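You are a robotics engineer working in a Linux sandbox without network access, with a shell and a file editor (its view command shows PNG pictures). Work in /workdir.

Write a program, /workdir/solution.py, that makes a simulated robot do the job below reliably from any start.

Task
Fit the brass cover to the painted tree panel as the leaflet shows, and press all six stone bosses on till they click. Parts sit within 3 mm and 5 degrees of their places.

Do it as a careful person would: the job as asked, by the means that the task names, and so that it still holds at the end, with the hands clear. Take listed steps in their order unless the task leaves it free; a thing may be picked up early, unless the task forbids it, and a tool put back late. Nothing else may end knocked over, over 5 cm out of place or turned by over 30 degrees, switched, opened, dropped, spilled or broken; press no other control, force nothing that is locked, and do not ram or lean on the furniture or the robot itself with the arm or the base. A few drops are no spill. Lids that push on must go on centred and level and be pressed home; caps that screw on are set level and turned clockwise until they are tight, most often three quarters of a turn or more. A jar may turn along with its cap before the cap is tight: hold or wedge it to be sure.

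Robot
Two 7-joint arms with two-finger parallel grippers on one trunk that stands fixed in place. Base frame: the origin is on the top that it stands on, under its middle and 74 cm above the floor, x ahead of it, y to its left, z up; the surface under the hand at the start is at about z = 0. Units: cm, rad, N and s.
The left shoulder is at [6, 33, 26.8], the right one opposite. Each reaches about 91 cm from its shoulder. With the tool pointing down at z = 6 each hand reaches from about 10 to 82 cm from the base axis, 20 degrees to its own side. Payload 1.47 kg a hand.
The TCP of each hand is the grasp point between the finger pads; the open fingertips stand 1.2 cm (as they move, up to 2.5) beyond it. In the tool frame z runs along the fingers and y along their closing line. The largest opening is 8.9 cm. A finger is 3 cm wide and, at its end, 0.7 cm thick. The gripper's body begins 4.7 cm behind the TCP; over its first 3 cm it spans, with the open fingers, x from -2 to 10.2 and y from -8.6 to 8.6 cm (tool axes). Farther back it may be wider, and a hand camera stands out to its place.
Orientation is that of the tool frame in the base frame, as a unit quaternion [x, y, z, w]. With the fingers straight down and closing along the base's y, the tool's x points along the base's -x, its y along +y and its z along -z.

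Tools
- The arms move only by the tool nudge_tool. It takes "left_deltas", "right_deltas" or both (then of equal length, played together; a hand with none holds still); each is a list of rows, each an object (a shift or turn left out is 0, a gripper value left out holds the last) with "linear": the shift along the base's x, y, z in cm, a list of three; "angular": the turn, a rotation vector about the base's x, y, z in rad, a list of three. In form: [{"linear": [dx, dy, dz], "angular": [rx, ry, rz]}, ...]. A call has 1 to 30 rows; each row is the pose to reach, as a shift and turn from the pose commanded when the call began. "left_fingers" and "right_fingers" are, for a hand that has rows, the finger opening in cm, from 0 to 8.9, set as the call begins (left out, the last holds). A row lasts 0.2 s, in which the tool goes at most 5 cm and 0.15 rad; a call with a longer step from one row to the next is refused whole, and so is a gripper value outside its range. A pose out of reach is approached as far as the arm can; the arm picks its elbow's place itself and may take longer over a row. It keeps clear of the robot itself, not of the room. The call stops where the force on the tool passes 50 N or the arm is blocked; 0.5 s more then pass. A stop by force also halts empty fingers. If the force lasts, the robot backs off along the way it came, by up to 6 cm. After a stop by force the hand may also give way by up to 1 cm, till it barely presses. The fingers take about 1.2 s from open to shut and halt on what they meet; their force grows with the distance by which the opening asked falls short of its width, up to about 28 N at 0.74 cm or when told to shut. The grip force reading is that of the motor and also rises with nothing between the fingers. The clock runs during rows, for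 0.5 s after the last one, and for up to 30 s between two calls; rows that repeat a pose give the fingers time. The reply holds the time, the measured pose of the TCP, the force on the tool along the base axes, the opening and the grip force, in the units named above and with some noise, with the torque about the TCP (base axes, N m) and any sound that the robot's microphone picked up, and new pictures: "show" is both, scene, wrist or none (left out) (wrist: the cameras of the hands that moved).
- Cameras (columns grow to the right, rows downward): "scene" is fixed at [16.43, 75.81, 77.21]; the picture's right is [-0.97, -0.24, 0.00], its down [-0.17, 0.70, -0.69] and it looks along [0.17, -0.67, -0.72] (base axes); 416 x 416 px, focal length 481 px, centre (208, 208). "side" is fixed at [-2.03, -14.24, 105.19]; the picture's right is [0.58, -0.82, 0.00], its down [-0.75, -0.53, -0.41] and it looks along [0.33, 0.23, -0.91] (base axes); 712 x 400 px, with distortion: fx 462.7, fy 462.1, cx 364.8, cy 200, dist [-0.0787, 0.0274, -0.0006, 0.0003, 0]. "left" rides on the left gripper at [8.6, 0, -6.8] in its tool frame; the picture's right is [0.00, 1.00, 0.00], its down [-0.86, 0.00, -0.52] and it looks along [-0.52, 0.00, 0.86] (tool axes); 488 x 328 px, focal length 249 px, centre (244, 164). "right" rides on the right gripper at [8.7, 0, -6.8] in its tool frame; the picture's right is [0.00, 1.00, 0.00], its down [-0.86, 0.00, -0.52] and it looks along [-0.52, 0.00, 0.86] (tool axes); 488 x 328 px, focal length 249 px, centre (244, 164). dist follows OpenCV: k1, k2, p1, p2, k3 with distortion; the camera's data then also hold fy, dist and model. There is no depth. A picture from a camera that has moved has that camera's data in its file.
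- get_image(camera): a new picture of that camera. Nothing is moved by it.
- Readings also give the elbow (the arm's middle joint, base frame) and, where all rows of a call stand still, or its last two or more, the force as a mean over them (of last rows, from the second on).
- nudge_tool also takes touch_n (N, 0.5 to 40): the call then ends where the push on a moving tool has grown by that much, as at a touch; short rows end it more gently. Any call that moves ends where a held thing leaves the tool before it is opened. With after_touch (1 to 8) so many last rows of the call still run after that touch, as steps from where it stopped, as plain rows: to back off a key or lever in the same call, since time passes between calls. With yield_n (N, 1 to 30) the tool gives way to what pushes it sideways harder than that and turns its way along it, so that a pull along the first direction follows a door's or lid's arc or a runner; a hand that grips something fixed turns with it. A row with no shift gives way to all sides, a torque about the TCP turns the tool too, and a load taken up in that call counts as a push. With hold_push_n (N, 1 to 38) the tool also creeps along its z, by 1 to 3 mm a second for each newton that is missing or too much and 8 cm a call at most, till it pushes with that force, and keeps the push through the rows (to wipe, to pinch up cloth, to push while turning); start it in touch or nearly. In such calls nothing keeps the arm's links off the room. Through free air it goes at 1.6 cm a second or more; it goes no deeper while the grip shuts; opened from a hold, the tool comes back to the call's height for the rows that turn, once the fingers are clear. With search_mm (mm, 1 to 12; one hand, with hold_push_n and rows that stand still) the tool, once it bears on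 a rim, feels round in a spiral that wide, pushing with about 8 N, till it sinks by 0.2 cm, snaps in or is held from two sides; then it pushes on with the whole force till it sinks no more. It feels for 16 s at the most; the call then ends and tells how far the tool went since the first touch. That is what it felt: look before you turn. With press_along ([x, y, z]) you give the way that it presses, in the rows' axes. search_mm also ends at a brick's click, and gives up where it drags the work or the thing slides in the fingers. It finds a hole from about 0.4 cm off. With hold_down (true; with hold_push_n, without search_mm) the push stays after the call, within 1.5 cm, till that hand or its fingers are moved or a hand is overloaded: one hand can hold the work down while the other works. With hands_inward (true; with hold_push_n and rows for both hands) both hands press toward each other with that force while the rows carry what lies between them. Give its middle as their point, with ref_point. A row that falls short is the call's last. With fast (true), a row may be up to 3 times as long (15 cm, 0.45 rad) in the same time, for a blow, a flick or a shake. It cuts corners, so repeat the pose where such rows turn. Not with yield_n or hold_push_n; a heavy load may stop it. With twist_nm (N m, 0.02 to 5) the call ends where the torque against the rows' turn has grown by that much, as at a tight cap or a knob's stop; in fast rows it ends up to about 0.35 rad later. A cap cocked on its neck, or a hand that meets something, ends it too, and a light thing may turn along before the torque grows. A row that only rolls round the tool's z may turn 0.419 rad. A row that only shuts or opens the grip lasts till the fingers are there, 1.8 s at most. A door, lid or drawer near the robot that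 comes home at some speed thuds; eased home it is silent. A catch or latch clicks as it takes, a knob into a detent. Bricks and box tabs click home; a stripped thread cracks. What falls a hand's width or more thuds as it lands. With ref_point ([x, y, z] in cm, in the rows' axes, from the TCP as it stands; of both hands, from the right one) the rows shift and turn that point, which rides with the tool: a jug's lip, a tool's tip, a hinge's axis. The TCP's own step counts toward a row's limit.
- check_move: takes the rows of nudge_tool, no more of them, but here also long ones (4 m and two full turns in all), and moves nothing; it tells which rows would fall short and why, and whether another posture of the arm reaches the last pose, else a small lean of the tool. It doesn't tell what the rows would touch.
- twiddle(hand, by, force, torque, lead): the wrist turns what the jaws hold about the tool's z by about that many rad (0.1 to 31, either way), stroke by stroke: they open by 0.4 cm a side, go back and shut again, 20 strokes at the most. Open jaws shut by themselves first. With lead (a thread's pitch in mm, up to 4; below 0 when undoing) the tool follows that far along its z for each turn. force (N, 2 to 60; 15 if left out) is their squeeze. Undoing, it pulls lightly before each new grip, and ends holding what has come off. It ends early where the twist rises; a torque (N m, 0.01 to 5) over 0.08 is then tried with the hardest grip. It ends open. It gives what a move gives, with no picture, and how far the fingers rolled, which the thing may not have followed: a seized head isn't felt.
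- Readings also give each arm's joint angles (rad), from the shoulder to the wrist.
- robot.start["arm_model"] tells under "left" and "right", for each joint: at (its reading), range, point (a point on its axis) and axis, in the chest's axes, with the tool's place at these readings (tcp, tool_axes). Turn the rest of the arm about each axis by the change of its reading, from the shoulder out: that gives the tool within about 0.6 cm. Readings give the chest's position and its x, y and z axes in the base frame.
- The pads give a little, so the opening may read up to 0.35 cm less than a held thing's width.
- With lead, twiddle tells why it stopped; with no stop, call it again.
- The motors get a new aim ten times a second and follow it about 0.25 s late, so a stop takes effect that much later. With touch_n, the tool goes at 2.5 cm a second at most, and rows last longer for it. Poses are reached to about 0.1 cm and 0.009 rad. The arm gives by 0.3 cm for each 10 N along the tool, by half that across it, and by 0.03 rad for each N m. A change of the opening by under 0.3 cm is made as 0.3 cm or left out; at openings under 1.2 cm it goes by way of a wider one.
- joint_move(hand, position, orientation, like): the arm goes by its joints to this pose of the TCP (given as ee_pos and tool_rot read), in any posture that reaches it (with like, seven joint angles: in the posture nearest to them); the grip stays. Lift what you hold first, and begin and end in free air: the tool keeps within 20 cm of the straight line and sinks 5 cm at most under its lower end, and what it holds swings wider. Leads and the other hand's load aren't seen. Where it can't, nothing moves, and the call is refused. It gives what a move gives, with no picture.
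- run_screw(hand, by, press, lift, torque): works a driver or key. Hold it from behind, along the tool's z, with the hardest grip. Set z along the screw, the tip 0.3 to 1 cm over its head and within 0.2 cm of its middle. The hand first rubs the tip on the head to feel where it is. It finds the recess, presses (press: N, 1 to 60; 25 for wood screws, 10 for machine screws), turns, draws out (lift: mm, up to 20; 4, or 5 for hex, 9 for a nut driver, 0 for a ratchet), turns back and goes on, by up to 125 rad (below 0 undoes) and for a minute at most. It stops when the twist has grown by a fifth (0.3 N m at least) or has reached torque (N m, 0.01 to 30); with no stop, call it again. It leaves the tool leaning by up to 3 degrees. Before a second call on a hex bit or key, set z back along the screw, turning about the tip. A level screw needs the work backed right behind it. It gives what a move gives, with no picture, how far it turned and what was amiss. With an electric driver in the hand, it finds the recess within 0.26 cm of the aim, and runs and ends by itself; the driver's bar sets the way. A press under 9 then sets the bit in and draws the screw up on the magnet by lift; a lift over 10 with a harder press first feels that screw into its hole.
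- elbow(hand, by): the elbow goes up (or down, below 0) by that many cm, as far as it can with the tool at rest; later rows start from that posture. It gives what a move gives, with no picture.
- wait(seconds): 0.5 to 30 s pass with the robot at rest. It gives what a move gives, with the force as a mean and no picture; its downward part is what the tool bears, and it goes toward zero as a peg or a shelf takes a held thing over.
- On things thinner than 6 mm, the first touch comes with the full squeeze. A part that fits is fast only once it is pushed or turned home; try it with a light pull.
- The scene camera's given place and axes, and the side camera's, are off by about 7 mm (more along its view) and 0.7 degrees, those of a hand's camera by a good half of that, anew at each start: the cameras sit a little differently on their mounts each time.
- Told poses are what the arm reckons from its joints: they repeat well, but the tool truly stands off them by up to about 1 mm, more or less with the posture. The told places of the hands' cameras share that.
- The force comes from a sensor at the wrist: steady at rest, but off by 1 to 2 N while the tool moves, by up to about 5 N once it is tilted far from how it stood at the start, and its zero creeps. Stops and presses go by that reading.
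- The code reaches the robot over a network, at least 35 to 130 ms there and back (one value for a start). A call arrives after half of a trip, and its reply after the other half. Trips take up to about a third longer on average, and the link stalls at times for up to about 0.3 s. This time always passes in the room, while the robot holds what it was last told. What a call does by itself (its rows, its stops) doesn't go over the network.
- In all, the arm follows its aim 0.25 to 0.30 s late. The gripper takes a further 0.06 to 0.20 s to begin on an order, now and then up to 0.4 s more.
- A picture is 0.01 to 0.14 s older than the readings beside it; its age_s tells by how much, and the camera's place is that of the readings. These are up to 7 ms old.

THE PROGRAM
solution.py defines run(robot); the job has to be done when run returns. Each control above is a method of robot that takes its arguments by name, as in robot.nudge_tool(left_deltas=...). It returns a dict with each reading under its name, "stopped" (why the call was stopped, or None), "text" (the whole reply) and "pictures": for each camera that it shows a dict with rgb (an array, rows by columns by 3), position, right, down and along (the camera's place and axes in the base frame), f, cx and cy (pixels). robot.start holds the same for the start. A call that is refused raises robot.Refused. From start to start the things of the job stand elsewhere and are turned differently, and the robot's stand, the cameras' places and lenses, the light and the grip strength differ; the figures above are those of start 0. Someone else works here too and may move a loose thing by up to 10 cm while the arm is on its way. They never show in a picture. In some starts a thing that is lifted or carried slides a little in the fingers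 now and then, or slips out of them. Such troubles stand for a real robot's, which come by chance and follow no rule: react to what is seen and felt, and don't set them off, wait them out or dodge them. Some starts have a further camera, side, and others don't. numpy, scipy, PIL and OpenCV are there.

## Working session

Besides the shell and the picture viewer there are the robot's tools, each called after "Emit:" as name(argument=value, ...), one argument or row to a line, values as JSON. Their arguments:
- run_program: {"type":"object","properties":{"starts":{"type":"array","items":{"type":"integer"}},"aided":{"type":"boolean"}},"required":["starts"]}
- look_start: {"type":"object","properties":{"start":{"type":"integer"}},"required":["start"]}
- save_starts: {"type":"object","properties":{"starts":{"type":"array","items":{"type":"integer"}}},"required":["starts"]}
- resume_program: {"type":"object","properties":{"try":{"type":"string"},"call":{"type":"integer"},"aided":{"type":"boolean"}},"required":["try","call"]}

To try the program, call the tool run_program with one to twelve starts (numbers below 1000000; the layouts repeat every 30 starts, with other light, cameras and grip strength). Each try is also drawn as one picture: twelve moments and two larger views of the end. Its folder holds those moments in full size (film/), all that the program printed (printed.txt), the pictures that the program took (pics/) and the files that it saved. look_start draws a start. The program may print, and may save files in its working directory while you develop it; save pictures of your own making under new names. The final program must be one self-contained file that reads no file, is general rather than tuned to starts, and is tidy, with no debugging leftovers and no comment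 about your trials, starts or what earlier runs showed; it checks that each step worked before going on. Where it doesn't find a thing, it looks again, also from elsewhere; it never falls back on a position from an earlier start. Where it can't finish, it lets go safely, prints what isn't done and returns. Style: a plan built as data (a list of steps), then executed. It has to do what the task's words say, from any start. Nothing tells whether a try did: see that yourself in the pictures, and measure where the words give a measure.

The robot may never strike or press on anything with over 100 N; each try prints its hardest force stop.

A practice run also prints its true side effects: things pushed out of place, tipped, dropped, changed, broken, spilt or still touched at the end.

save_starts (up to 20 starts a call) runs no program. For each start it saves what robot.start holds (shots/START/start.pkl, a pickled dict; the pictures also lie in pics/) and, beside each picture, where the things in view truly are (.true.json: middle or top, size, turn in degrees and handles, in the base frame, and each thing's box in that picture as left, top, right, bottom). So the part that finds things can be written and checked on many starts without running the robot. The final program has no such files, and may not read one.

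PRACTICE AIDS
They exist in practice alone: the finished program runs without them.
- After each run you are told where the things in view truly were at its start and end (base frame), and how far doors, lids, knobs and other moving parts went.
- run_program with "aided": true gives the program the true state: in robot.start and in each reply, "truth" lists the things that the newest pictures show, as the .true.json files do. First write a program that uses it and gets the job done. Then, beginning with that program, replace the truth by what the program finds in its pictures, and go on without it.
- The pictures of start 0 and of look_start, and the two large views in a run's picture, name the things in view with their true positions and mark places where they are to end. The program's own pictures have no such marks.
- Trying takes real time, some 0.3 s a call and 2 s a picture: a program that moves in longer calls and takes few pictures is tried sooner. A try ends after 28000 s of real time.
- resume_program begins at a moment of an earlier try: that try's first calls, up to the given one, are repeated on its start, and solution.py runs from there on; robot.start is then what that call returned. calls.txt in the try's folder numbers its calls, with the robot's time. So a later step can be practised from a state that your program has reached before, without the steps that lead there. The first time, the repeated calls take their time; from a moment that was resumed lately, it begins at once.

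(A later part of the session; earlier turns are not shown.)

```bash
cd /workdir && cat src/40_grasp.py src/60_plan.py
```

```text
# ---------------------------------------------------------------- choosing grasps and places

BITE = 0.3
CARRY_HEIGHT = 8.0


@dataclass(eq=False)
class Grasp:
    """How a hand takes a part: the tool's pose, the part in the tool frame, its width and the opening on the way in."""
    hand: Hand
    part: Part
    tool: np.ndarray
    held: Part
    width: float
    opening: float
    cost: float


def hovering(tools, height):
    """Poses that much higher, and drawn back the more they lean."""
    above = tools.copy()
    above[..., :3, 3] += height * (Z - tools[..., :3, 2] * (0.6, 0.6, 0))
    return above


def is_level(part):
    return tilt_of(part.pose) < 0.5


def pinches(part):
    """Ways to pinch a part: its widths, each with the places as (point, closing line, cost) in the part's frame."""
    kind, up = part.kind, part.pose[2, :3]
    if kind.form == "strip":
        line, width = (Y, 2.4) if abs(up[2]) > 0.7 else (Z, PLATE)
        return [(width, [(along * X, sense * line, 0.15 * abs(along))
                         for along in (0, 1.8, -1.8, 3.5, -3.5, 5.5, -5.5) for sense in (1, -1)])]
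    if kind.form == "arch":
        radials = [(turn(Z, angle)[:3, 0], abs(angle) / 10) for angle in range(-45, 46, 15)]
        return [(1.85, [(3.45 * radial, sense * radial, cost) for radial, cost in radials for sense in (1, -1)])]
    across = np.cross(Z, up) if np.hypot(*up[:2]) > 0.01 else X
    lines = [turn(Z, angle)[:3, :3] @ unit(across) for angle in range(0, 360, 15)]
    sides = [(np.zeros(3), line, 10 * abs(line @ up)) for line in lines if abs(line @ up) < 0.45]
    ends = [(0.3 * Z, sense * Z, 4) for sense in (1, -1)]
    return [(2 * kind.half_length, sides)] + [(COLLAR + 0.6, ends)] * bool(abs(up[2]) < 0.2)


def grasps_of(part, hand, leans, spots):
    """The hand's feasible grasps, with the tool at such leans (pitch, roll) and the pinch at such spots of the pads.

    Pads that come down rolled turn the part along with them as they close.
    """
    for width, places in pinches(part):
        options = []
        for (point, line, cost), (pitch, roll), (aside, bite) in itertools.product(places, leans, spots):
            line = part.pose[:3, :3] @ line
            down = unit(line * line[2] - Z)
            frame = pose(np.column_stack([np.cross(line, down), line, down]), apply(part.pose, [point])[0])
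            pads = turn(Y, pitch) @ shift(-aside, 0, bite - fingertip(width))
            cost += abs(pitch) / 40 + abs(roll) / 4 + abs(aside) * min(part.kind.half_length, 4) + 4 * max(BITE - bite, 0)
            options.append((frame @ turn(X, roll) @ pads, Part(part.kind, inverse(frame @ pads) @ part.pose), cost))
        tools, gaps = np.array([tool for tool, _, _ in options]), (1.8, 1.0, 0.6)
        ratings = np.array([hand.rate(tools, width + gap) + extra for gap, extra in zip(gaps, (0, 1.5, 4))])
        ratings += 2.5 * (not hand.is_nearer_to(part.pose[:3, 3]))
        usable = np.isfinite(ratings).any(0)
        ratings[:, usable] += 0.1 * hand.rate(hovering(tools[usable], CARRY_HEIGHT), width + gaps[0])
        for (tool, held, cost), rating in zip(options, ratings.T):
            if np.isfinite(rating.min()):
                yield Grasp(hand, part, tool, held, width, width + gaps[rating.argmin()], cost + rating.min())


def seating(hand, held, width, seat):
    """The best pose of the tool for putting what it holds on its seat, and that pose's cost."""
    yaws = {"strip": (0, 180), "arch": (0,), "boss": range(0, 360, 15)}[held.kind.form]
    tools = np.array([seat @ turn(Z, yaw) @ inverse(held.pose) for yaw in yaws])
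    costs = hand.rate(tools, width + LET_GO)
    return tools[costs.argmin()], costs.min()


def grasp_for_fitting(part, hands, seat):
    """The best grasp from straight above with which a level part can go on its seat, or None."""
    def total(grasp):
        held = grasp.held
        end_in_sight = part.kind.form != "strip" or 6 < held.pose[0, 3] + part.kind.half_length < 8.5
        return grasp.cost + 4 * (not end_in_sight) + seating(grasp.hand, held, grasp.width, seat)[1]

    spots = [(0, BITE)] + ([(0.7, BITE), (-0.7, BITE)] if part.kind.form == "boss" else [])
    options = []
    for hand in hands if is_level(part) else []:
        grasps = sorted(grasps_of(part, hand, [(0, 0)], spots), key=lambda grasp: grasp.cost)
        options += [(total(grasp), grasp) for grasp in grasps[:3 if part.kind.form == "boss" else 14]]
    cost, grasp = min(options, key=first, default=(np.inf, None))
    return grasp if np.isfinite(cost) else None


def rounds_left(kind, matrix):
    """How many more times a part let go in this attitude has to be taken up and turned, with a risk added."""
    tilt = tilt_of(matrix)
    if kind.form == "boss":
        return tilt / 100 if tilt <= 30 else 1 + abs(tilt - 85) / 200 if 65 <= tilt <= 110 else 2.5
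    if tilt < 3:
        return 0
    rolled = kind.form == "strip" and abs(matrix[2, 0]) < 0.05 and 35 < tilt <= 52
    return 0.3 + tilt / 200 if rolled else np.inf


def releases(held, width):
    """Poses of the tool, best first, for setting what it holds down at the origin, each with a cost."""
    upright = righted(DOWN @ held.pose) @ inverse(held.pose)
    orientations = [upright] + [DOWN @ turn(Y, pitch) for pitch in range(-20, 66, 5)]
    if held.kind.form == "strip":
        orientations += [turn(X, roll) @ DOWN for roll in (40, -40, 45, -45)]
    options = []
    for orientation in orientations:
        tool = placed(orientation, -orientation[:3, :3] @ held.pose[:3, 3])
        part_low = apply(tool @ held.pose, held.kind.vertices)[:, 2].min()
        fall = max(0, part_low + 0.22 - apply(tool, gripper_points(width + LET_GO))[:, 2].min())
        cost = 20 * rounds_left(held.kind, tool @ held.pose) + 6 * fall + (180 - tilt_of(tool)) / 40
        if fall < 0.7 and np.isfinite(cost):
            options.append((cost, shift(z=fall - part_low) @ tool))
    return sorted(options, key=first)


def free_place(hand, held, width, near):
    """Where on the board or the table to set down what a hand holds: the tool's pose and a cost."""
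    room = hand.room
    spots = GRID[::6, ::6][room.on_table[::6, ::6] & ~room.on_panel[::6, ::6]]
    spots[:, 2] = look_up(room.ground, spots)
    margin = 2.5 if held.kind.form == "boss" else 1.0
    highest, lowest = grown(room.heights[0], margin), -grown(-np.where(room.on_table, room.ground, -1), margin)
    spots = spots[look_up(highest, spots) - look_up(lowest, spots) < 0.1]
    reaches = np.array([np.linalg.norm(spots[:, :2] - shoulder, axis=1) for shoulder in SHOULDERS.values()])
    remote = (np.linalg.norm(spots - near, axis=1) / 12 + np.maximum(np.abs(reaches - 45) - 13, 0).sum(0) / 6
              + 2 * (spots[:, 2] == 0) + 2 * (look_up(grown(room.tall, 9), spots) > 0))
    best = (None, np.inf)
    for cost, release in releases(held, width)[:4]:
        tools, costs = [], []
        for yaw in range(0, 360, 20):
            points = apply(turn(Z, yaw) @ release @ held.pose, held.kind.points[::3]) + spots[:, None]
            level = look_up(highest, points).max(1) - look_up(lowest, points).min(1) < 0.1
            for k in np.flatnonzero(level)[np.argsort(remote[level])][:30:4]:
                tools.append(shift(*spots[k]) @ turn(Z, yaw) @ release)
                costs.append(cost + remote[k])
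        if tools and cost < best[1]:
            costs = np.array(costs) + hand.rate(np.array(tools), width + LET_GO)
            best = min(best, (tools[costs.argmin()], costs.min()), key=lambda option: option[1])
    return best


def grasp_for_turning(part, hands):
    """The best grasp with which a part can be set down nearer to upright and in the open, or None."""
    spots = [(0, BITE), (0, 0.6), (0, 0.1)] + [(aside, bite) for aside in (-1.0, 1.0) for bite in (0.1, 0.3, 0.5)]
    leans = [(pitch, 0) for pitch in (0, -10, -20, 10, 20, 35, 50, 60)]
    if part.kind.form == "strip":
        spots += [(0, -0.1)]
        leans += [(pitch, roll) for pitch in (0, 20) for roll in (6, -6, 12, -12)]
    ranked, outcomes = [], {}
    for hand in hands:
        for grasp in grasps_of(part, hand, leans, spots):
            held = grasp.held
            key = tuple(np.round(np.r_[held.pose[:3, 2:].ravel(), abs(held.pose[0, 0])], 1))
            if key not in outcomes:
                outcomes[key] = min([cost for cost, _ in releases(held, grasp.width)], default=np.inf)
            ranked.append((grasp.cost + outcomes[key], grasp))
    for cost, grasp in sorted(ranked, key=first)[:8]:
        if np.isfinite(cost + free_place(grasp.hand, grasp.held, grasp.width, part.pose[:3, 3])[1]):
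            return grasp
    return None


# ---------------------------------------------------------------- the plan

@dataclass
class Step:
    """One step: a method of Worker, its arguments and how often it may be attempted."""
    name: str
    action: Callable
    arguments: tuple = ()
    attempts: int = 3


def build_plan():
    """The preparations, then the leaflet's steps in its order. Places are in the panel's frame."""
    def plate(name, kind, x, y, yaw=0):
        place = shift(x, y, PANEL_TOP + PLATE / 2) @ turn(Z, yaw)
        return [Step(f"lay the {name}", Worker.put_on, (kind, place), 8)]

    def bosses(names, kind, pins):
        places = [shift(*pin, PANEL_TOP + PLATE + COLLAR / 2) for pin in pins]
        return [Step(f"{verb} the {name} {kind.name}", action, (kind, place), attempts)
                for name, place in zip(names, places)
                for verb, action, attempts in (("set", Worker.put_on, 8), ("press", Worker.press, 3))]

    x, y = CORNER_PINS[0]
    return [
        Step("find the panel", Worker.find_panel),
        Step("calibrate the left camera", Worker.calibrate, ("left",)),
        Step("calibrate the right camera", Worker.calibrate, ("right",)),
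        Step("find the leaflet", Worker.find_leaflet),
        *plate("right long strip", LONG_STRIP, 0, -y),
        *plate("left long strip", LONG_STRIP, 0, y),
        *plate("top short strip", SHORT_STRIP, x, 0, 90),
        *plate("bottom short strip", SHORT_STRIP, -x, 0, 90),
        *bosses(("top left", "top right", "bottom left", "bottom right"), RED_BOSS, CORNER_PINS),
        *plate("arch", ARCH, ARCH_PINS[0][0], 0),
        *bosses(("left", "right"), GREEN_BOSS, ARCH_PINS),
        Step("check the cover", Worker.check_cover),
    ]


def run(robot):
    worker, undone = Worker(Link(robot)), build_plan()
    while undone and worker.carry_out(undone[0]):
        undone.pop(0)
    worker.stand_clear()
    print("Not done: " + "; ".join(step.name for step in undone) if undone else "The cover is fitted.")
```

```bash
cd /workdir && cat src/50_work.py
```

```text
# ---------------------------------------------------------------- looking

SURVEYS = [(34, 7), (28, 12), (38, 20)]


def sight(orientation, target, height, side=0.0, ahead=0.44):
    """The tool pose whose camera has a target in the clear part of its picture."""
    return placed(orientation, target) @ shift(ahead * height - 8.6, -side * height, 6.8 - height)


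class Observer:
    """Finds the panel and the parts, and keeps the map of the room up to date."""

    def __init__(self, link):
        self.link = link
        self.left, self.right = self.hands = [Hand(link, side) for side in ("left", "right")]
        self.left.other, self.right.other = self.right, self.left
        self.room = self.painting = None
        self.loose_counts = {LONG_STRIP: 2, SHORT_STRIP: 2, ARCH: 1, RED_BOSS: 4, GREEN_BOSS: 2}
        self.sighted = []

    def set_room(self, panel, leaflet):
        self.room = self.left.room = self.right.room = Room(panel, leaflet)

    def find_panel(self):
        """Find the panel roughly, from high up. Till it is measured, the leaflet is taken to touch the board."""
        self.right.park()
        for x, y in ((32, 0), (32, 18), (36, -14), (42, 6), (26, 8)):
            panel = spot_panel(self.left.view_from(sight(turn(Z, 180) @ turn(Y, 31) @ DOWN, (x, y, 0), 38, ahead=0.6)))
            if panel is not None:
                return self.set_room(panel, panel @ shift(BOARD_HALF[0]))
        raise Setback("the panel is not in sight")

    def calibrate(self, side):
        """Calibrate a hand's camera on the panel. The left hand's view of the panel sets the shared frame."""
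        hand, sense = (self.left, 1) if side == "left" else (self.right, -1)
        hand.other.park()
        views, target = [], self.room.panel[:3, 3] + PANEL_TOP * Z
        for yaw, height, aside in ((90, 19, 0), (130, 28, -0.35), (180, 20, 0), (230, 28, 0.35), (270, 19, 0)):
            tools = np.array([sight(turn(Z, sense * yaw + change) @ DOWN, target, height, sense * aside, 0.52)
                              for change in (0, 20, -20)])
            views.append(hand.view_from(tools[np.argmin(hand.rate(tools, WIDE_OPEN) + (0, 2, 2))]))
        mount, panel, misfit = calibrate(views, self.room.panel, 1.0 if hand is self.left else 1e-4)
        if misfit > 0.6:
            hand.mishaps.append(hand.tool)
            raise Setback("the panel's edges do not fit the pictures")
        hand.mount, hand.tint = mount, hand.tint + tint_of(views, panel)
        if hand is self.left:
            self.set_room(panel, self.room.leaflet)
            self.painting = Painting(views, panel, [self.room.clutter(view) for view in views])
        else:
            hand.offset = self.room.panel @ inverse(panel)

    def find_leaflet(self):
        views, edge = [], self.room.panel @ shift(BOARD_HALF[0])
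        for y in (-10, 10, 0, -20):
            views += self.look_round(apply(edge, [(-2, y, 0)])[0], 34, [(0, 0.44)], (0, 30, -30), self.right)
            leaflet = spot_leaflet(views, edge, ((-2, 12), (-20, 20)), 0.5) if len(views) > 1 else None
            leaflet = None if leaflet is None else spot_leaflet(views, leaflet, ((-1, 1), (-1, 1)), 0.2)
            if leaflet is not None:
                return self.set_room(self.room.panel, leaflet)
        raise Setback("the leaflet is not in sight")

    def look_round(self, target, height, angles, yaws=range(0, 360, 30), favourite=None):
        """Views of a point at some angles (aside, ahead), by the hand and from the side that are the easiest.

        Where there is no room for them, the hand leans further, stands off and keeps the angles narrower.
        """
        for pitches, zoom, spread in (((0, 15, -15, 30), 1, 1), ((0, 20, 35, 45), 1.25, 0.55), ((20, 40, 55), 1.6, 0.3)):
            tools = np.array([[sight(turn(Z, yaw) @ turn(Y, pitch) @ DOWN, target, zoom * height, spread * aside, ahead)
                               for aside, ahead in angles] for pitch in pitches for yaw in yaws])
            options, poses = [], tools.reshape(-1, 4, 4)
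            for hand in self.hands:
                ratings = hand.rate(shift(z=-1) @ poses, WIDE_OPEN) + hand.detours(poses)
                ratings += 4 * (hand is not favourite if favourite else not hand.is_nearer_to(target))
                costs = ratings.reshape(len(tools), -1).mean(1) + np.repeat(np.abs(pitches) / 12, len(yaws))
                options.append((costs.min(), hand, tools[costs.argmin()]))
            cost, hand, tools = min(options, key=first)
            if np.isfinite(cost):
                hand.other.park()
                if hand.opening < WIDE_OPEN - 1:
                    hand.set_fingers(WIDE_OPEN)
                return [hand.view_from(tool) for tool in tools]
        return []

    def survey(self, height, margin):
        """See every place within a margin of the board thrice, map the loose things and list the parts among them."""
        room, views = self.room, []
        lacking = 3 * grown(room.on_board, margin) * room.on_table * (room.heights[-1] < 7)
        for hand in sorted(self.hands, key=lambda hand: -distance(hand.tool, hand.parking)):
            for _ in range(9):
                need = cv2.GaussianBlur(lacking * hand.is_nearer_to(GRID), (0, 0), 5 / CELL)
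                if need.max() < 0.3:
                    break
                target = GRID[np.unravel_index(need.argmax(), GRID_SHAPE)]
                looks = self.look_round(target, height, [(0, 0.44)], favourite=hand)
                seen = [on_grid(view, ~room.clutter(view), 2.0) > 0.99 for view in looks]
                seen.append(np.linalg.norm(GRID - target, axis=-1) < 6)
                lacking = np.maximum(lacking - np.any(seen, 0), 0)
                views += looks
        room.carve(views)
        self.sighted = [self.recognise(rough, views) for rough in room.find_loose() if self.kinds_like(rough)]

    def kinds_like(self, part):
        return [kind for kind in KINDS if kind.form == part.kind.form and self.loose_counts[kind]]

    def recognise(self, rough, views):
        return self.room.recognise(self.kinds_like(rough), levelled(rough.pose), views)

    def inspect(self, sighted):
        """Look closely at a sighted part and map what stands round it. Gives the part, or None, and the views."""
        position, heading = sighted.pose[:3, 3], heading_of(sighted.pose)
        if sighted.kind.form == "strip":
            views = []
            for turns in [(0, 20, -20, 45, -45), (90, 70, 110)][:1 + self.room.is_at_panel(sighted, 1.5)]:
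                yaws = [heading + end + aside for end in (0, 180) for aside in turns]
                views += self.look_round(position, 24, [(0.38, 0.47), (-0.38, 0.47)], yaws)
        else:
            views = self.look_round(position, 18, [(0.38, 0.5), (-0.38, 0.5), (0, 0.4 if sighted.kind is ARCH else 0.15)])
        self.sighted.remove(sighted)
        if views:
            self.room.carve(views)
            part = self.recognise(sighted, views)
            if part.misfit < 0.2 and part.gain > 0.3 * part.kind.area * len(views):
                self.sighted.append(part)
                return part, views
        return None, views

    def loose_parts(self, kind):
        """Closely seen parts of a kind with their views, the handiest first, surveying anew from other places."""
        def order(part):
            return not self.room.is_at_panel(part), part.kind is not kind, not is_level(part)

        for survey in [None] + SURVEYS:
            if survey:
                self.survey(*survey)
            for sighted in sorted((part for part in self.sighted if part.kind.form == kind.form), key=order):
                part, views = self.inspect(sighted)
                if part is None and survey is None:
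                    break
                if part and part.kind is kind:
                    yield part, views

    def follow_panel(self, hand, view):
        held = [apply(hand.tool, solid) for solid in hand.held.solids()] if hand.held else []
        panel = self.painting.follow(view, self.room.panel, self.room.clutter(view) | view.cover(held, 5))
        if panel is not None:
            self.room.panel = panel

    def measure_hold(self, hand, view):
        """See how a part sits in the fingers."""
        kind, tool = hand.held.kind, hand.tool
        evidence = Evidence([view], [self.room.clutter(view) | view.cover(solids_of(self.sighted), 4)])
        spread = (0.5, 0.5, 0.03, 0.003, 0.003, 0.05 * (kind.form != "boss"))
        part = evidence.fit(kind, tool @ hand.held.pose, spread)
        if part.misfit < 0.2:
            hand.held = Part(kind, inverse(tool) @ part.pose)

    def shows_in_place(self, views, kind, place):
        part = Part(kind, self.room.panel @ place)
        ignored = [view.behind_fingers() | (self.room.clutter(view) & ~view.cover(part.solids())) for view in views]
        return Evidence(views, ignored).judge(kind, part.pose).misfit < 0.35


# ---------------------------------------------------------------- handling

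PRESS_FORCES = (12, 25, 34, 41, 46, 49, 55, 62)


class Worker(Observer):
    """Carries out the steps of the plan."""

    def pick(self, grasp):
        """Take a part, lift it and see how it sits in the fingers."""
        hand, part = grasp.hand, grasp.part
        hand.other.park()
        if abs(hand.opening - grasp.opening) > 0.3:
            hand.set_fingers(grasp.opening)
        hand.travel(hovering(grasp.tool, max(5.0, CARRY_HEIGHT - part.pose[2, 3])))
        seen = self.room.evidence([hand.view()], part).slid(part.kind, part.pose)
        if seen.misfit > 0.3 or distance(seen.pose, part.pose) > 0.8:
            raise Setback(f"the {part.kind.name} is no longer where it was")
        tool = seen.pose @ inverse(part.pose) @ grasp.tool
        with hand.trying(tool):
            hand.slide(shift(z=2.5) @ tool, pace=1.0)
            if not hand.slide(tool, pace=0.4, touch_n=6):
                raise Setback(f"the fingers met something on the way to the {part.kind.name}")
            hand.set_fingers(0)
            if not -0.5 < hand.opening - grasp.width < 0.3:
                raise Setback(f"the fingers did not close on the {part.kind.name}")
        self.sighted.remove(part)
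        slack = (inverse(hand.tool) @ tool)[:3, 3] * (1, 0, 1)
        hand.held, hand.width = Part(part.kind, shift(*slack) @ grasp.held.pose), grasp.width
        hand.rise(2.5)
        hand.slide(hovering(tool, CARRY_HEIGHT - apply(part.pose, part.kind.vertices)[:, 2].min()), pace=1.2)
        self.measure_hold(hand, hand.view())

    def set_down(self, hand):
        """Put what the hand holds on a free place, as nearly upright as it can."""
        name = hand.held.kind.name
        tool, cost = free_place(hand, hand.held, hand.width, hand.tool[:3, 3] * (1, 1, 0))
        if not np.isfinite(cost):
            raise Setback(f"there is no free place for the {name}")
        hand.travel(shift(z=CARRY_HEIGHT - 2) @ tool)
        with hand.trying(tool):
            hand.slide(shift(z=2.5) @ tool, pace=1.2)
            hand.slide(tool, pace=0.25, touch_n=3)
            if distance(hand.tool, tool) > 1.1:
                raise Setback(f"the place for the {name} is not free")
        self.sighted.insert(0, Part(hand.held.kind, levelled(hand.tool @ hand.held.pose)))
        hand.let_go()
        hand.rise(5)

    def choose_grasp(self, kind, place):
        """A grasp on a loose part of a kind, and whether the part can go straight to its place with it."""
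        for part, views in self.loose_parts(kind):
            self.room.carve(views, without=part)
            fitting = grasp_for_fitting(part, self.hands, self.room.panel @ place)
            turning = None if fitting and fitting.cost < 5 else grasp_for_turning(part, self.hands)
            if turning and (fitting is None or turning.cost + 3 < fitting.cost):
                return turning, False
            if fitting:
                return fitting, True
            self.room.carve(views)
        raise Setback(f"no {kind.name} lies where it can be grasped")

    def fetch(self, kind, place):
        """A hand that holds a part of a kind, ready to put it in its place."""
        for _ in range(6):
            grasp, fits = self.choose_grasp(kind, place)
            self.pick(grasp)
            if fits:
                return grasp.hand
            self.set_down(grasp.hand)
        raise Setback(f"the {kind.name} does not come to lie flat")

    def line_up(self, hand, place):
        """Carry a part over its pins. Gives the tool's pose at which it will be seated."""
        tool, cost = seating(hand, hand.held, hand.width, self.room.panel @ place)
        if not np.isfinite(cost):
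            raise Setback(f"the {hand.held.kind.name} cannot reach its place as it is held")
        seat = inverse(self.room.panel) @ tool @ hand.held.pose
        hand.travel(shift(z=CARRY_HEIGHT - place[2, 3] + hand.held.kind.underside) @ tool)
        self.follow_panel(hand, hand.view())
        return self.room.panel @ seat @ inverse(hand.held.pose)

    def lower(self, hand, tool, place):
        """Lower a part onto its pins, feeling for them if it catches. Tells whether it is down."""
        def sink():
            hand.slide(shift(z=-0.5) @ tool, pace=0.12, touch_n=7)
            return hand.tool[2, 3] - tool[2, 3]

        kind = hand.held.kind
        for gap in (1.0, 0.35):
            hand.slide(shift(z=PIN_TOP - place[2, 3] + kind.underside + gap) @ tool, pace=0.5)
        self.link.sounds.clear()
        if sink() < (0.4 if kind.form == "boss" else 0.25):
            return True
        hand.slide(hand.tool, rests=2, search_mm=4, hold_push_n=10)
        tool = placed(hand.tool, [*hand.tool[:2, 3], tool[2, 3]])
        return sink() < 0.56

    def put_on(self, kind, place):
        """Fetch a part, set it on its pins and see that it stays there."""
        hand = self.fetch(kind, place)
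        if not self.lower(hand, self.line_up(hand, place), place):
            raise Setback(f"the {kind.name} does not go down on its pins")
        hand.let_go()
        hand.rise(4)
        view = hand.view()
        self.follow_panel(hand, view)
        if not self.shows_in_place([view], kind, place):
            raise Setback(f"the {kind.name} is not in its place")
        self.room.places.append((kind, place))
        self.loose_counts[kind] -= 1
        self.room.update()

    def has_clicked(self):
        return any(word in sound for sound in self.link.sounds for word in ("snap", "click"))

    def press(self, kind, place):
        """Press a boss with the shut fingertips, straight down and ever harder, till it clicks."""
        if self.has_clicked():
            return
        top = self.room.panel @ place @ shift(z=kind.vertices[:, 2].max() + fingertip(0))
        tools = np.array([top @ turn(Z, yaw) @ DOWN for yaw in range(0, 360, 15)])
        options = [(cost + 3 * (distance(hand.tool, top) > 15), hand, tool) for hand in self.hands
                   for tool, cost in zip(tools, hand.rate(shift(z=1) @ tools, 0) + hand.detours(tools))]
        _, hand, tool = min(options, key=first)
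        hand.other.park()
        hand.set_fingers(0)
        hand.travel(shift(z=3) @ tool)
        with hand.trying(tool):
            hand.slide(shift(z=0.6) @ tool, pace=1.0, rests=2)
            unloaded = hand.force
            hand.slide(shift(z=-0.6) @ tool, pace=0.12, touch_n=4)
            for force in PRESS_FORCES:
                if not self.has_clicked():
                    hand.bear(unloaded + force * Z)
            hand.bear(unloaded)
            hand.rise(5)
            if not self.has_clicked():
                raise Setback(f"the {kind.name} does not click")

    def check_cover(self):
        """Look at the whole panel once more."""
        views = self.look_round(self.room.panel[:3, 3] + PANEL_TOP * Z, 28, [(0.2, 0.44), (-0.2, 0.44)])
        for kind, place in self.room.places:
            if not self.shows_in_place(views, kind, place):
                raise Setback(f"a {kind.name} is out of its place")

    def recover(self):
        """Bring both hands into free air, empty."""
        for hand in self.hands:
            if hand.has_lost_hold:
                hand.held = None
            if hand.tool[2, 3] < 11:
                if not hand.held:
                    hand.set_fingers(min(WIDE_OPEN, hand.opening + LET_GO))
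                hand.rise(11.5 - hand.tool[2, 3])
            if hand.held:
                self.set_down(hand)

    def stand_clear(self):
        """Let go of whatever is still held, on the spot if need be, and park both hands."""
        for _ in range(3):
            with contextlib.suppress(Setback):
                self.recover()
        for hand in self.hands:
            with contextlib.suppress(Setback):
                if hand.held:
                    hand.slide(shift(z=-hand.tool[2, 3]) @ hand.tool, pace=0.5, touch_n=3)
                    hand.let_go()
                    hand.rise(8)
                hand.park()

    def carry_out(self, step):
        """Do one step, with fresh attempts after setbacks. Tells whether it is done."""
        for _ in range(step.attempts):
            try:
                self.recover()
                step.action(self, *step.arguments)
                return True
            except Setback as setback:
                print(f"{step.name}: {setback}")
                self.sighted = []
        return False
```

```bash
cd /workdir && cat dev/drop.py && cat dev/debug.py && cat dev/dsum.sh dev/sum.sh dev/show.sh dev/ed.py && cat dev/mock.py && ls
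```

```text
# ======== DROP HARNESS ========
def _drop(self, kind, place):
    rng = _S.setdefault('rng', np.random.default_rng(int(abs(self.link.robot.start['left_ee_pos'][0] * 100 + self.link.robot.start['right_ee_pos'][1] * 1e4)) + _SEED))
    hand = self.fetch(kind, place)
    tool, cost = seating(hand, hand.held, hand.width, self.room.panel @ place)
    goal = shift(z=CARRY_HEIGHT - place[2, 3] + kind.underside) @ tool
    back = unit((hand.tool[:3, 3] - goal[:3, 3]) * (1, 1, 0))
    for _ in range(20):
        d = rng.uniform(0, 10)
        T = placed(turn(Z, rng.uniform(-4, 4) * d) @ goal, goal[:3, 3] + d * turn(Z, rng.uniform(-40, 40))[:3, :3] @ back)
        if np.isfinite(hand.rate(T[None], hand.width + 2)[0]): break
    hand.travel(T)
    hand.held = None
    hand.set_fingers(hand.width + 2); hand.rise(6)
    self.sighted = []
    hand.view()
    tr = _S['truth']; things = tr['things'] if isinstance(tr, dict) else tr or []
    things = [t for t in things if t['name'] == kind.name and not any(np.linalg.norm(np.array(t['centre'])[:2] - apply(p.pose, [(1.6 * (p.kind is ARCH), 0, 0)])[0, :2]) < 0.6 for p in self.room.fitted if p.kind is kind)]
    t = min(things, key=lambda t: np.linalg.norm(np.array(t['centre'])[:2] - T[:2, 3]), default=None)
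    _say('DROPPED', kind.name, 'from', np.round(T[:2, 3] - self.room.panel[:2, 3], 1), 'to', t and (np.round(np.array(t['centre']) - self.room.panel[:3, 3], 1).tolist(), t['yaw'], t['tilt']))
_SEED = 0
_plain = build_plan
def build_plan():
    out = []
    for step in _plain():
        if step.action is Worker.put_on:
            out.append(Step('drop for ' + step.name, _drop, step.arguments, 3)); step.attempts = 3
        out.append(step)
    return out


# ======== DEV ONLY ========
import pickle as _pk, time as _tm, traceback as _tb
np.set_printoptions(suppress=True, linewidth=200, precision=2)
_LOG = {'views': [], 'fits': []}
_T0 = _tm.time()
_S = {'truth': None, 'depth': 0, 'n': 0, 'side': 'left'}
def _say(*a):
    print(*a, flush=True)
def _desc(T):
    return '%s yaw %.1f tilt %.1f' % (np.round(T[:3, 3], 2), heading_of(T), tilt_of(T))
def _hook(cls, name):
    def deco(f):
        old = cls[name] if isinstance(cls, dict) else getattr(cls, name)
        new = lambda *a, **k: f(old, *a, **k)
        cls.__setitem__(name, new) if isinstance(cls, dict) else setattr(cls, name, new)
    return deco
def _true(kind, T):
    tr = _S['truth']
    things = tr['things'] if isinstance(tr, dict) else tr or []
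    things = [t for t in things if isinstance(t, dict) and any(w in t['name'] for w in ('strip', 'boss', 'arch'))]
    if not things: return None, ''
    v = apply(T, kind.vertices); mid = apply(T, [(kind.vertices.min(0) + kind.vertices.max(0)) / 2])[0]
    t = min(things, key=lambda t: np.linalg.norm(np.array(t['centre']) - mid))
    return np.array(t['centre']) - mid, '%s yaw %s tilt %s' % (t['name'][:7], t['yaw'], t['tilt'])
@_hook(Hand, 'view')
def _(old, self):
    r = self.link.call("get_image", camera=self.side); picture = r["pictures"][self.side]; _S['truth'] = truth = r.get('truth')
    v = View(picture, self.tool, self.opening, self.offset, self.mount, self.tint, self.room.painted if self.room else [])
    v.index = len(_LOG['views'])
    _LOG['views'].append(dict(side=self.side, jpg=cv2.imencode('.png', picture['rgb'])[1], pic={k: x for k, x in picture.items() if k != 'rgb'}, tool=self.tool, opening=self.opening, offset=self.offset, mount=self.mount, tint=self.tint, truth=truth, time=self.link.reading['time'], panel=self.room and self.room.panel, places=self.room and [(k.name, p) for k, p in self.room.places], held=self.held and (self.held.kind.name, self.held.pose)))
    return v
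@_hook(Link, 'call')
def _(old, self, control, **k):
    _S['n'] += 1
    try:
        r = old(self, control, **k)
    except Refusal:
        _say('   REFUSED', control, {a: np.round(b, 2).tolist() for a, b in k.items() if a in ('position', 'like')}); raise
    if control != 'get_image' and 'time' in r:
        side = _S['side'] = k.get('hand') or ('left' if 'left_deltas' in k else 'right' if 'right_deltas' in k else _S['side'])
        opts = {a: (round(b, 2) if isinstance(b, float) else b) for a, b in k.items() if a not in ('left_deltas', 'right_deltas', 'position', 'orientation', 'like', 'hand')}
        extra = [l for l in r['text'].split('\n') if not l.startswith(('left', 'right', 'time', 'chest', 'head pan', 'truth'))]
        _say('   .%d t%.0f %s %s %s -> %s F%s w%.2f %s' % (_S['n'], r['time'], control[:5], side[0], opts or '', r[side + '_ee_pos'], r[side + '_wrist_force'], r[side + '_gripper_width'], ' | '.join(e[:70] for e in extra)))
    return r
@_hook(globals(), 'calibrate')
def _(old, views, panel, *a):
    m, p, e = old(views, panel, *a)
    _say('CAL mount', np.round(m[:3, 3], 3), np.round(np.degrees(Rotation.from_matrix(m[:3, :3]).as_rotvec()), 2), 'panel', _desc(p), 'misfit %.3f' % e)
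    return m, p, e
@_hook(Room, '__init__')
def _(old, self, panel, leaflet):
    old(self, panel, leaflet); _LOG['panel'] = panel; _LOG['leaflet'] = leaflet
    _say('ROOM panel', _desc(panel), 'leaflet', leaflet[:2, 3] - panel[:2, 3])
@_hook(Evidence, 'fit')
def _(old, self, kind, guess, *a, **k):
    p = old(self, kind, guess, *a, **k)
    if not _S['depth']:
        _LOG['fits'].append(dict(how='fit', kind=kind.name, guess=guess, views=[v.index for v in self.views], pose=p.pose, misfit=p.misfit, ignored=[np.packbits(m) for m in self.ignored]))
        _say(' FIT#%d' % (len(_LOG['fits']) - 1), kind.name, [v.index for v in self.views], _desc(p.pose), 'moved', np.round((inverse(guess) @ p.pose)[:3, 3], 2), np.round(np.degrees(rotation_between(np.eye(4), inverse(guess) @ p.pose)), 1), 'misfit %.3f gain %.2f' % (p.misfit, p.gain / kind.area / len(self.views)))
    return p
@_hook(Observer, 'recognise')
def _(old, self, rough, views):
    _S['depth'] += 1; t = _tm.time()
    p = old(self, rough, views)
    _S['depth'] -= 1
    _LOG['fits'].append(dict(how='rec', kind=p.kind.name, guess=levelled(rough.pose), views=[v.index for v in views], pose=p.pose, misfit=p.misfit))
    _say((' REC#%d' if len(views) < 4 else ' SUR#%d') % (len(_LOG['fits']) - 1), p.kind.name, 'v%d' % views[0].index, _desc(p.pose), 'misfit %.3f gain %.2f' % (p.misfit, p.gain / p.kind.area / len(views)), *(('TRUE', *_true(p.kind, p.pose)) if len(views) < 4 else ()))
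    return p
@_hook(Observer, 'measure_hold')
def _(old, self, hand, view, *a):
    before = hand.held.pose
    r = old(self, hand, view, *a)
    d, s = _true(hand.held.kind, hand.tool @ hand.held.pose)
    _say(' HOLD', hand.held.kind.name, 'v%d' % view.index, a, 'changed', np.round(hand.held.pose[:3, 3] - before[:3, 3], 2), 'tilt %.1f' % tilt_of(hand.tool @ hand.held.pose), 'ERR(tool)', None if d is None else np.round(d @ hand.tool[:3, :3], 2), s)
    return r
@_hook(Observer, 'follow_panel')
def _(old, self, hand, view):
    if hand.held:
        d, s = _true(hand.held.kind, hand.tool @ hand.held.pose)
        _say(' HOVER', hand.held.kind.name, 'v%d' % view.index, 'ERR(tool)', None if d is None else np.round(d @ hand.tool[:3, :3], 2), s)
    return old(self, hand, view)
@_hook(Worker, 'pick')
def _(old, self, g):
    _say('PICK', g.hand.side, g.part.kind.name, 'tool', _desc(g.tool), 'held', _desc(g.held.pose), 'open %.1f cost %.1f' % (g.opening, g.cost))
    return old(self, g)
@_hook(Worker, 'lower')
def _(old, self, hand, tool, place):
    r = old(self, hand, tool, place)
    _say(' DEPTH', r, np.round(hand.tool[:3, 3] - tool[:3, 3], 2))
    return r
@_hook(Setback, '__init__')
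def _(old, self, *a):
    old(self, *a); _say('SETBACK', *a)
@_hook(Painting, 'follow')
def _(old, self, view, panel, hidden):
    r = old(self, view, panel, hidden)
    _say(' PANEL v%d' % view.index, None if r is None else _desc(r))
    return r
@_hook(Worker, 'carry_out')
def _(old, self, step):
    _say('STEP', step.name, 't%.0f' % self.link.reading['time'])
    return old(self, step)
@_hook(Evidence, 'judge')
def _(old, self, kind, matrix, patches=None):
    p = old(self, kind, matrix, patches)
    if patches is None:
        _LOG['fits'].append(dict(how='judge', kind=kind.name, guess=matrix, views=[v.index for v in self.views], pose=p.pose, misfit=p.misfit, ignored=[np.packbits(m) for m in self.ignored]))
        _say(' JUDGE#%d' % (len(_LOG['fits']) - 1), kind.name, [v.index for v in self.views], 'misfit %.3f gain %.2f' % (p.misfit, p.gain / kind.area / len(self.views)))
    return p
@_hook(globals(), 'free_place')
def _(old, hand, held, width, near):
    T, c = old(hand, held, width, near)
    _say(' FREE', None if T is None else (_desc(T), _desc(T @ held.pose)), '%.1f' % c)
    return T, c
def _wrap(body):
    def wrapped(robot):
        try:
            body(robot)
        except Exception:
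            _say(_tb.format_exc())
        _pk.dump(_LOG, open('log.pkl', 'wb'))
        _say('real %.0f s, cpu %.0f s' % (_tm.time() - _T0, _tm.process_time()))
        _say(' ' * 2500)
    return wrapped
if 'run' in globals():
    run = _wrap(run)
#!/bin/bash
for d in /workdir/runs/$(printf %03d $1)_start*; do echo "== $(basename $d): $(grep -E '^(Not done|The cover|Traceback)' $d/printed.txt | cut -c1-70) | $(grep '^real' $d/printed.txt)"; grep -E "^(lay|set|press|find|calib|check|drop|DROPPED)" $d/printed.txt | sed 's/ stone//g; s/ brass//g; s/^DROPPED/D/; s/^\(lay\|set\|press\|drop\)[^:]*:/     !/' | cut -c1-130 | uniq -c | sed 's/^ *1 //'; done
#!/bin/bash
# dev/sum.sh RUN : setbacks per start
for d in /workdir/runs/$(printf %03d $1)_start*; do echo "== $(basename $d): $(grep -E '^(Not done|The cover|Traceback)' $d/printed.txt | cut -c1-70) | $(grep '^real' $d/printed.txt)"; grep -E "^(lay|set|press|find|calib|check)" $d/printed.txt | cut -c1-150 | uniq -c; done
#!/bin/bash
# show.sh RUN START "step words" N : log without plain joint moves and survey lines
grep -A 900 "STEP $3" /workdir/runs/$(printf %03d $1)_start$2/printed.txt | grep -v "joint [lr]  -> .* w8.[89]\| SUR#\|^set the\|^lay the" | cut -c1-${5:-190} | head -${4:-40}
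def sub(path, old, new, count=1):
    s=open(path).read()
    assert s.count(old)>=1, (path, old[:60])
    open(path,'w').write(s.replace(old,new,count))
def between(path, a, b, new):
    s=open(path).read()
    i=s.index(a); j=len(s) if b is None else s.index(b,i)
    open(path,'w').write(s[:i]+new+s[j:])
G,V,R,H,P,W,N=['/workdir/src/'+n+'.py' for n in '00_geometry 10_vision 20_room 30_hand 40_grasp 50_work 60_plan'.split()]
"""kinematic stand-in: exec after off.py"""
import copy
class Mock:
    class Refused(Exception): pass
    def __init__(self, s=0):
        self.start=pickle.load(open(f'/workdir/shots/{s}/start.pkl','rb')); self.start.pop('pictures')
        self.state=dict(self.start); self.arms={k:Arm(self.start,k) for k in ('left','right')}; self.moves=[]
    def put(self,side,q):
        T=self.arms[side].forward(np.array(q)[None])[0][0]
        self.state=dict(self.state); self.state[side+'_joint angles']=list(q); self.state[side+'_ee_pos']=T[:3,3]; self.state[side+'_tool_rot']=Rotation.from_matrix(T[:3,:3]).as_quat()
        return self.state
    def joint_move(self,hand,position,orientation,like):
        self.moves.append((hand,np.array(position),np.array(like))); return self.put(hand,like)
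    def nudge_tool(self,**k):
        for side in ('left','right'):
            if side+'_deltas' in k:
                d=k[side+'_deltas'][-1]; q=np.array(self.state[side+'_joint angles']); T=self.arms[side].forward(q[None])[0][0]
                T=placed(twist(np.r_[0,0,0,d['angular']])@T,T[:3,3]+d['linear'])
                self.put(side,self.arms[side].solve(T[None],q[None])[0][0])
                if side+'_fingers' in k: self.state[side+'_gripper_width']=k[side+'_fingers']
        return self.state
def worker(px,py,s=0):
    w=Worker(Link(Mock(s))); panel=shift(px,py); w.set_room(panel,panel@shift(16.35))
    for h in w.hands:
        w.link.reading=w.link.robot.put(h.side,h.parked_posture)
        h.view=lambda h=h: h.tool
    return w
def put_loose(room,part):
    top=apply(part.pose,part.kind.vertices)[:,2].max()
    room.loose=np.maximum(room.loose,footprint(part.solids())*(top+0.3)).astype(np.float32); room.update()
__pycache__
build.sh
dev
old
pics
runs
shots
solution.py
src
start0
tr.py
v.png
v2.png
```

```bash
cd /workdir && dev/dsum.sh 20 | cut -c1-220 | head -150; cat dev/off.py
```

```text
== 020_start1: Not done: lay the left long strip; drop for lay the top short strip; l | real 1595 s, cpu 329 s
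D long strip from [-1.4 -0.2] to ([0.3, -0.1, 4.2], -179.0, 0)
     ! the long strip slipped out of the fingers
D long strip from [ 0.9 10. ] to ([2.8, 10.4, 2.2], 180.0, 18)
      3      ! no long strip lies where it can be grasped
== 020_start17: Not done: drop for lay the bottom short strip; lay the bottom short st | real 1737 s, cpu 295 s
D long strip from [-2.1 -5.9] to ([-0.4, -5.2, 4.8], 176.0, 90)
D long strip from [-3.2  7.3] to ([-8.2, 5.3, 4.2], 22.0, 0)
D short strip from [ 9.4 -6.1] to ([14.5, -6.4, 1.8], -92.0, 180)
     ! the fingers did not close on the short strip
      3      ! no short strip lies where it can be grasped
== 020_start18: Not done: drop for lay the left long strip; lay the left long strip; d | real 1443 s, cpu 303 s
D long strip from [ 0.8 -2.6] to ([3.7, 0.9, 4.2], 154.0, 180)
      3      ! no long strip lies where it can be grasped
== 020_start3: Not done: lay the left long strip; drop for lay the top short strip; l | real 1498 s, cpu 329 s
D long strip from [ 4.3 -1.8] to ([6.1, -1.4, 4.2], -173.0, 0)
D long strip from [-1.7  8. ] to ([-0.2, 11.2, 1.8], -173.0, 180)
      3      ! no long strip lies where it can be grasped
== 020_start6: Not done: lay the bottom short strip; drop for set the top left red st | real 1364 s, cpu 234 s
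D long strip from [ 1.2 -3. ] to ([3.4, -2.0, 4.8], 170.0, 90)
D long strip from [-4.9  9.3] to ([-1.3, 10.9, 2.2], -6.0, 2)
D short strip from [ 9.5 -0.9] to ([12.0, -0.6, 2.4], 93.0, 90)
D short strip from [-8.7  0.7] to ([-8.5, 0.7, 5.5], 91.0, 36)
      3      ! the short strip is no longer where it was
== 020_start8: Not done: lay the left long strip; drop for lay the top short strip; l | real 1345 s, cpu 290 s
D long strip from [-3.6 -0.9] to ([-1.8, -1.3, 4.2], 170.0, 0)
D long strip from [-2.8  8.3] to ([-0.4, 12.1, 1.8], 175.0, 180)
      3      ! no long strip lies where it can be grasped
"""offline helpers: exec(open('dev/off.py').read())"""
import glob, pickle, sys, json, time
src=''.join(open(f).read() for f in sorted(glob.glob('/workdir/src/*.py')))
open('/tmp/clean_src.py','w').write(src)
exec(compile(src,'/tmp/clean_src.py','exec'))
np.set_printoptions(suppress=True, linewidth=200, precision=2)
KINDS_BY={k.name:k for k in (LONG_STRIP,SHORT_STRIP,ARCH,RED_BOSS,GREEN_BOSS)}
def load(run):
    r,_,st=str(run).partition('.'); d=glob.glob(f'/workdir/runs/{int(r):03d}_start{st or "*"}')[0]
    L=pickle.load(open(d+'/log.pkl','rb'))
    if 'tint' not in L['views'][0]:
        L['tints']={s:tint_of([mkview(L,i,(0,0)) for i in r],L['panel']) for s,r in (('left',range(3,8)),('right',range(8,13)))}
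    return L
def mkview(L,i,tint=None):
    e=L['views'][i]
    pic=dict(e['pic']); pic['rgb']=cv2.imdecode(e['jpg'],1)
    v=View(pic,e['tool'],e['opening'],e['offset'],e['mount'],tint if tint is not None else e.get('tint',L.get('tints',{}).get(e['side'],(0,0))),[apply(L['panel'],a) for a in PAINTED_AREAS]); v.raw=pic['rgb']; v.index=i; v.side=e['side']
    return v
def desc(T): return '%s yaw %.1f tilt %.1f' % (np.round(T[:3, 3], 2), np.degrees(np.arctan2(T[1, 0], T[0, 0])), tilt_of(T))
def crop(v,parts,size=300,img=None,margin=1.0,outline=True):
    pts=np.vstack([v.project(apply(p.pose,p.kind.vertices)) for p in parts])
    sc=v.lens[0,0]/distance(v.camera,parts[0].pose)
    c=(pts.min(0)+pts.max(0))/2; h=(pts.max(0)-pts.min(0)).max()/2+margin*sc
    k=size/(2*h)
    M=np.array([[k,0,size/2-k*c[0]],[0,k,size/2-k*c[1]]])
    im=v.raw if img is None else np.dstack([np.clip(img*255,0,255)]*3).astype(np.uint8) if img.ndim==2 else img
    out=cv2.warpAffine(im,M,(size,size),flags=cv2.INTER_CUBIC)
    if outline:
      for p,col in zip(parts,[(0,255,255),(255,0,255),(255,255,255)]*3):
        m=np.zeros((size,size),np.uint8)
        for s in p.solids(): fill(m,v.project(s)@M[:,:2].T+M[:,2])
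        cs,_=cv2.findContours(m,cv2.RETR_LIST,cv2.CHAIN_APPROX_NONE); cv2.drawContours(out,cs,-1,col,1)
        if p.kind.stone is not None:
            m=np.zeros((size,size),np.uint8); fill(m,v.project(apply(p.pose,p.kind.stone))@M[:,:2].T+M[:,2])
            cs,_=cv2.findContours(m,cv2.RETR_LIST,cv2.CHAIN_APPROX_NONE); cv2.drawContours(out,cs,-1,col,1)
    return out
def sheet(tiles,cols,name='/workdir/v.png'):
    h,w=tiles[0].shape[:2]
    tiles=list(tiles)+[np.zeros((h,w,3),np.uint8)]*(-len(tiles)%cols)
    im=np.vstack([np.hstack(tiles[i:i+cols]) for i in range(0,len(tiles),cols)])
    cv2.imwrite(name,im[...,::-1])
def label(im,t):
    im=np.ascontiguousarray(im); cv2.putText(im,t,(3,12),cv2.FONT_HERSHEY_SIMPLEX,0.4,(255,255,255),1); return im

def room_at(L,i):
    room=Room(L['panel'],L['leaflet']); e=L['views'][i]; room.panel=e['panel']; room.places=[(KINDS_BY[k],p) for k,p in e['places']]; room.update(); return room
```

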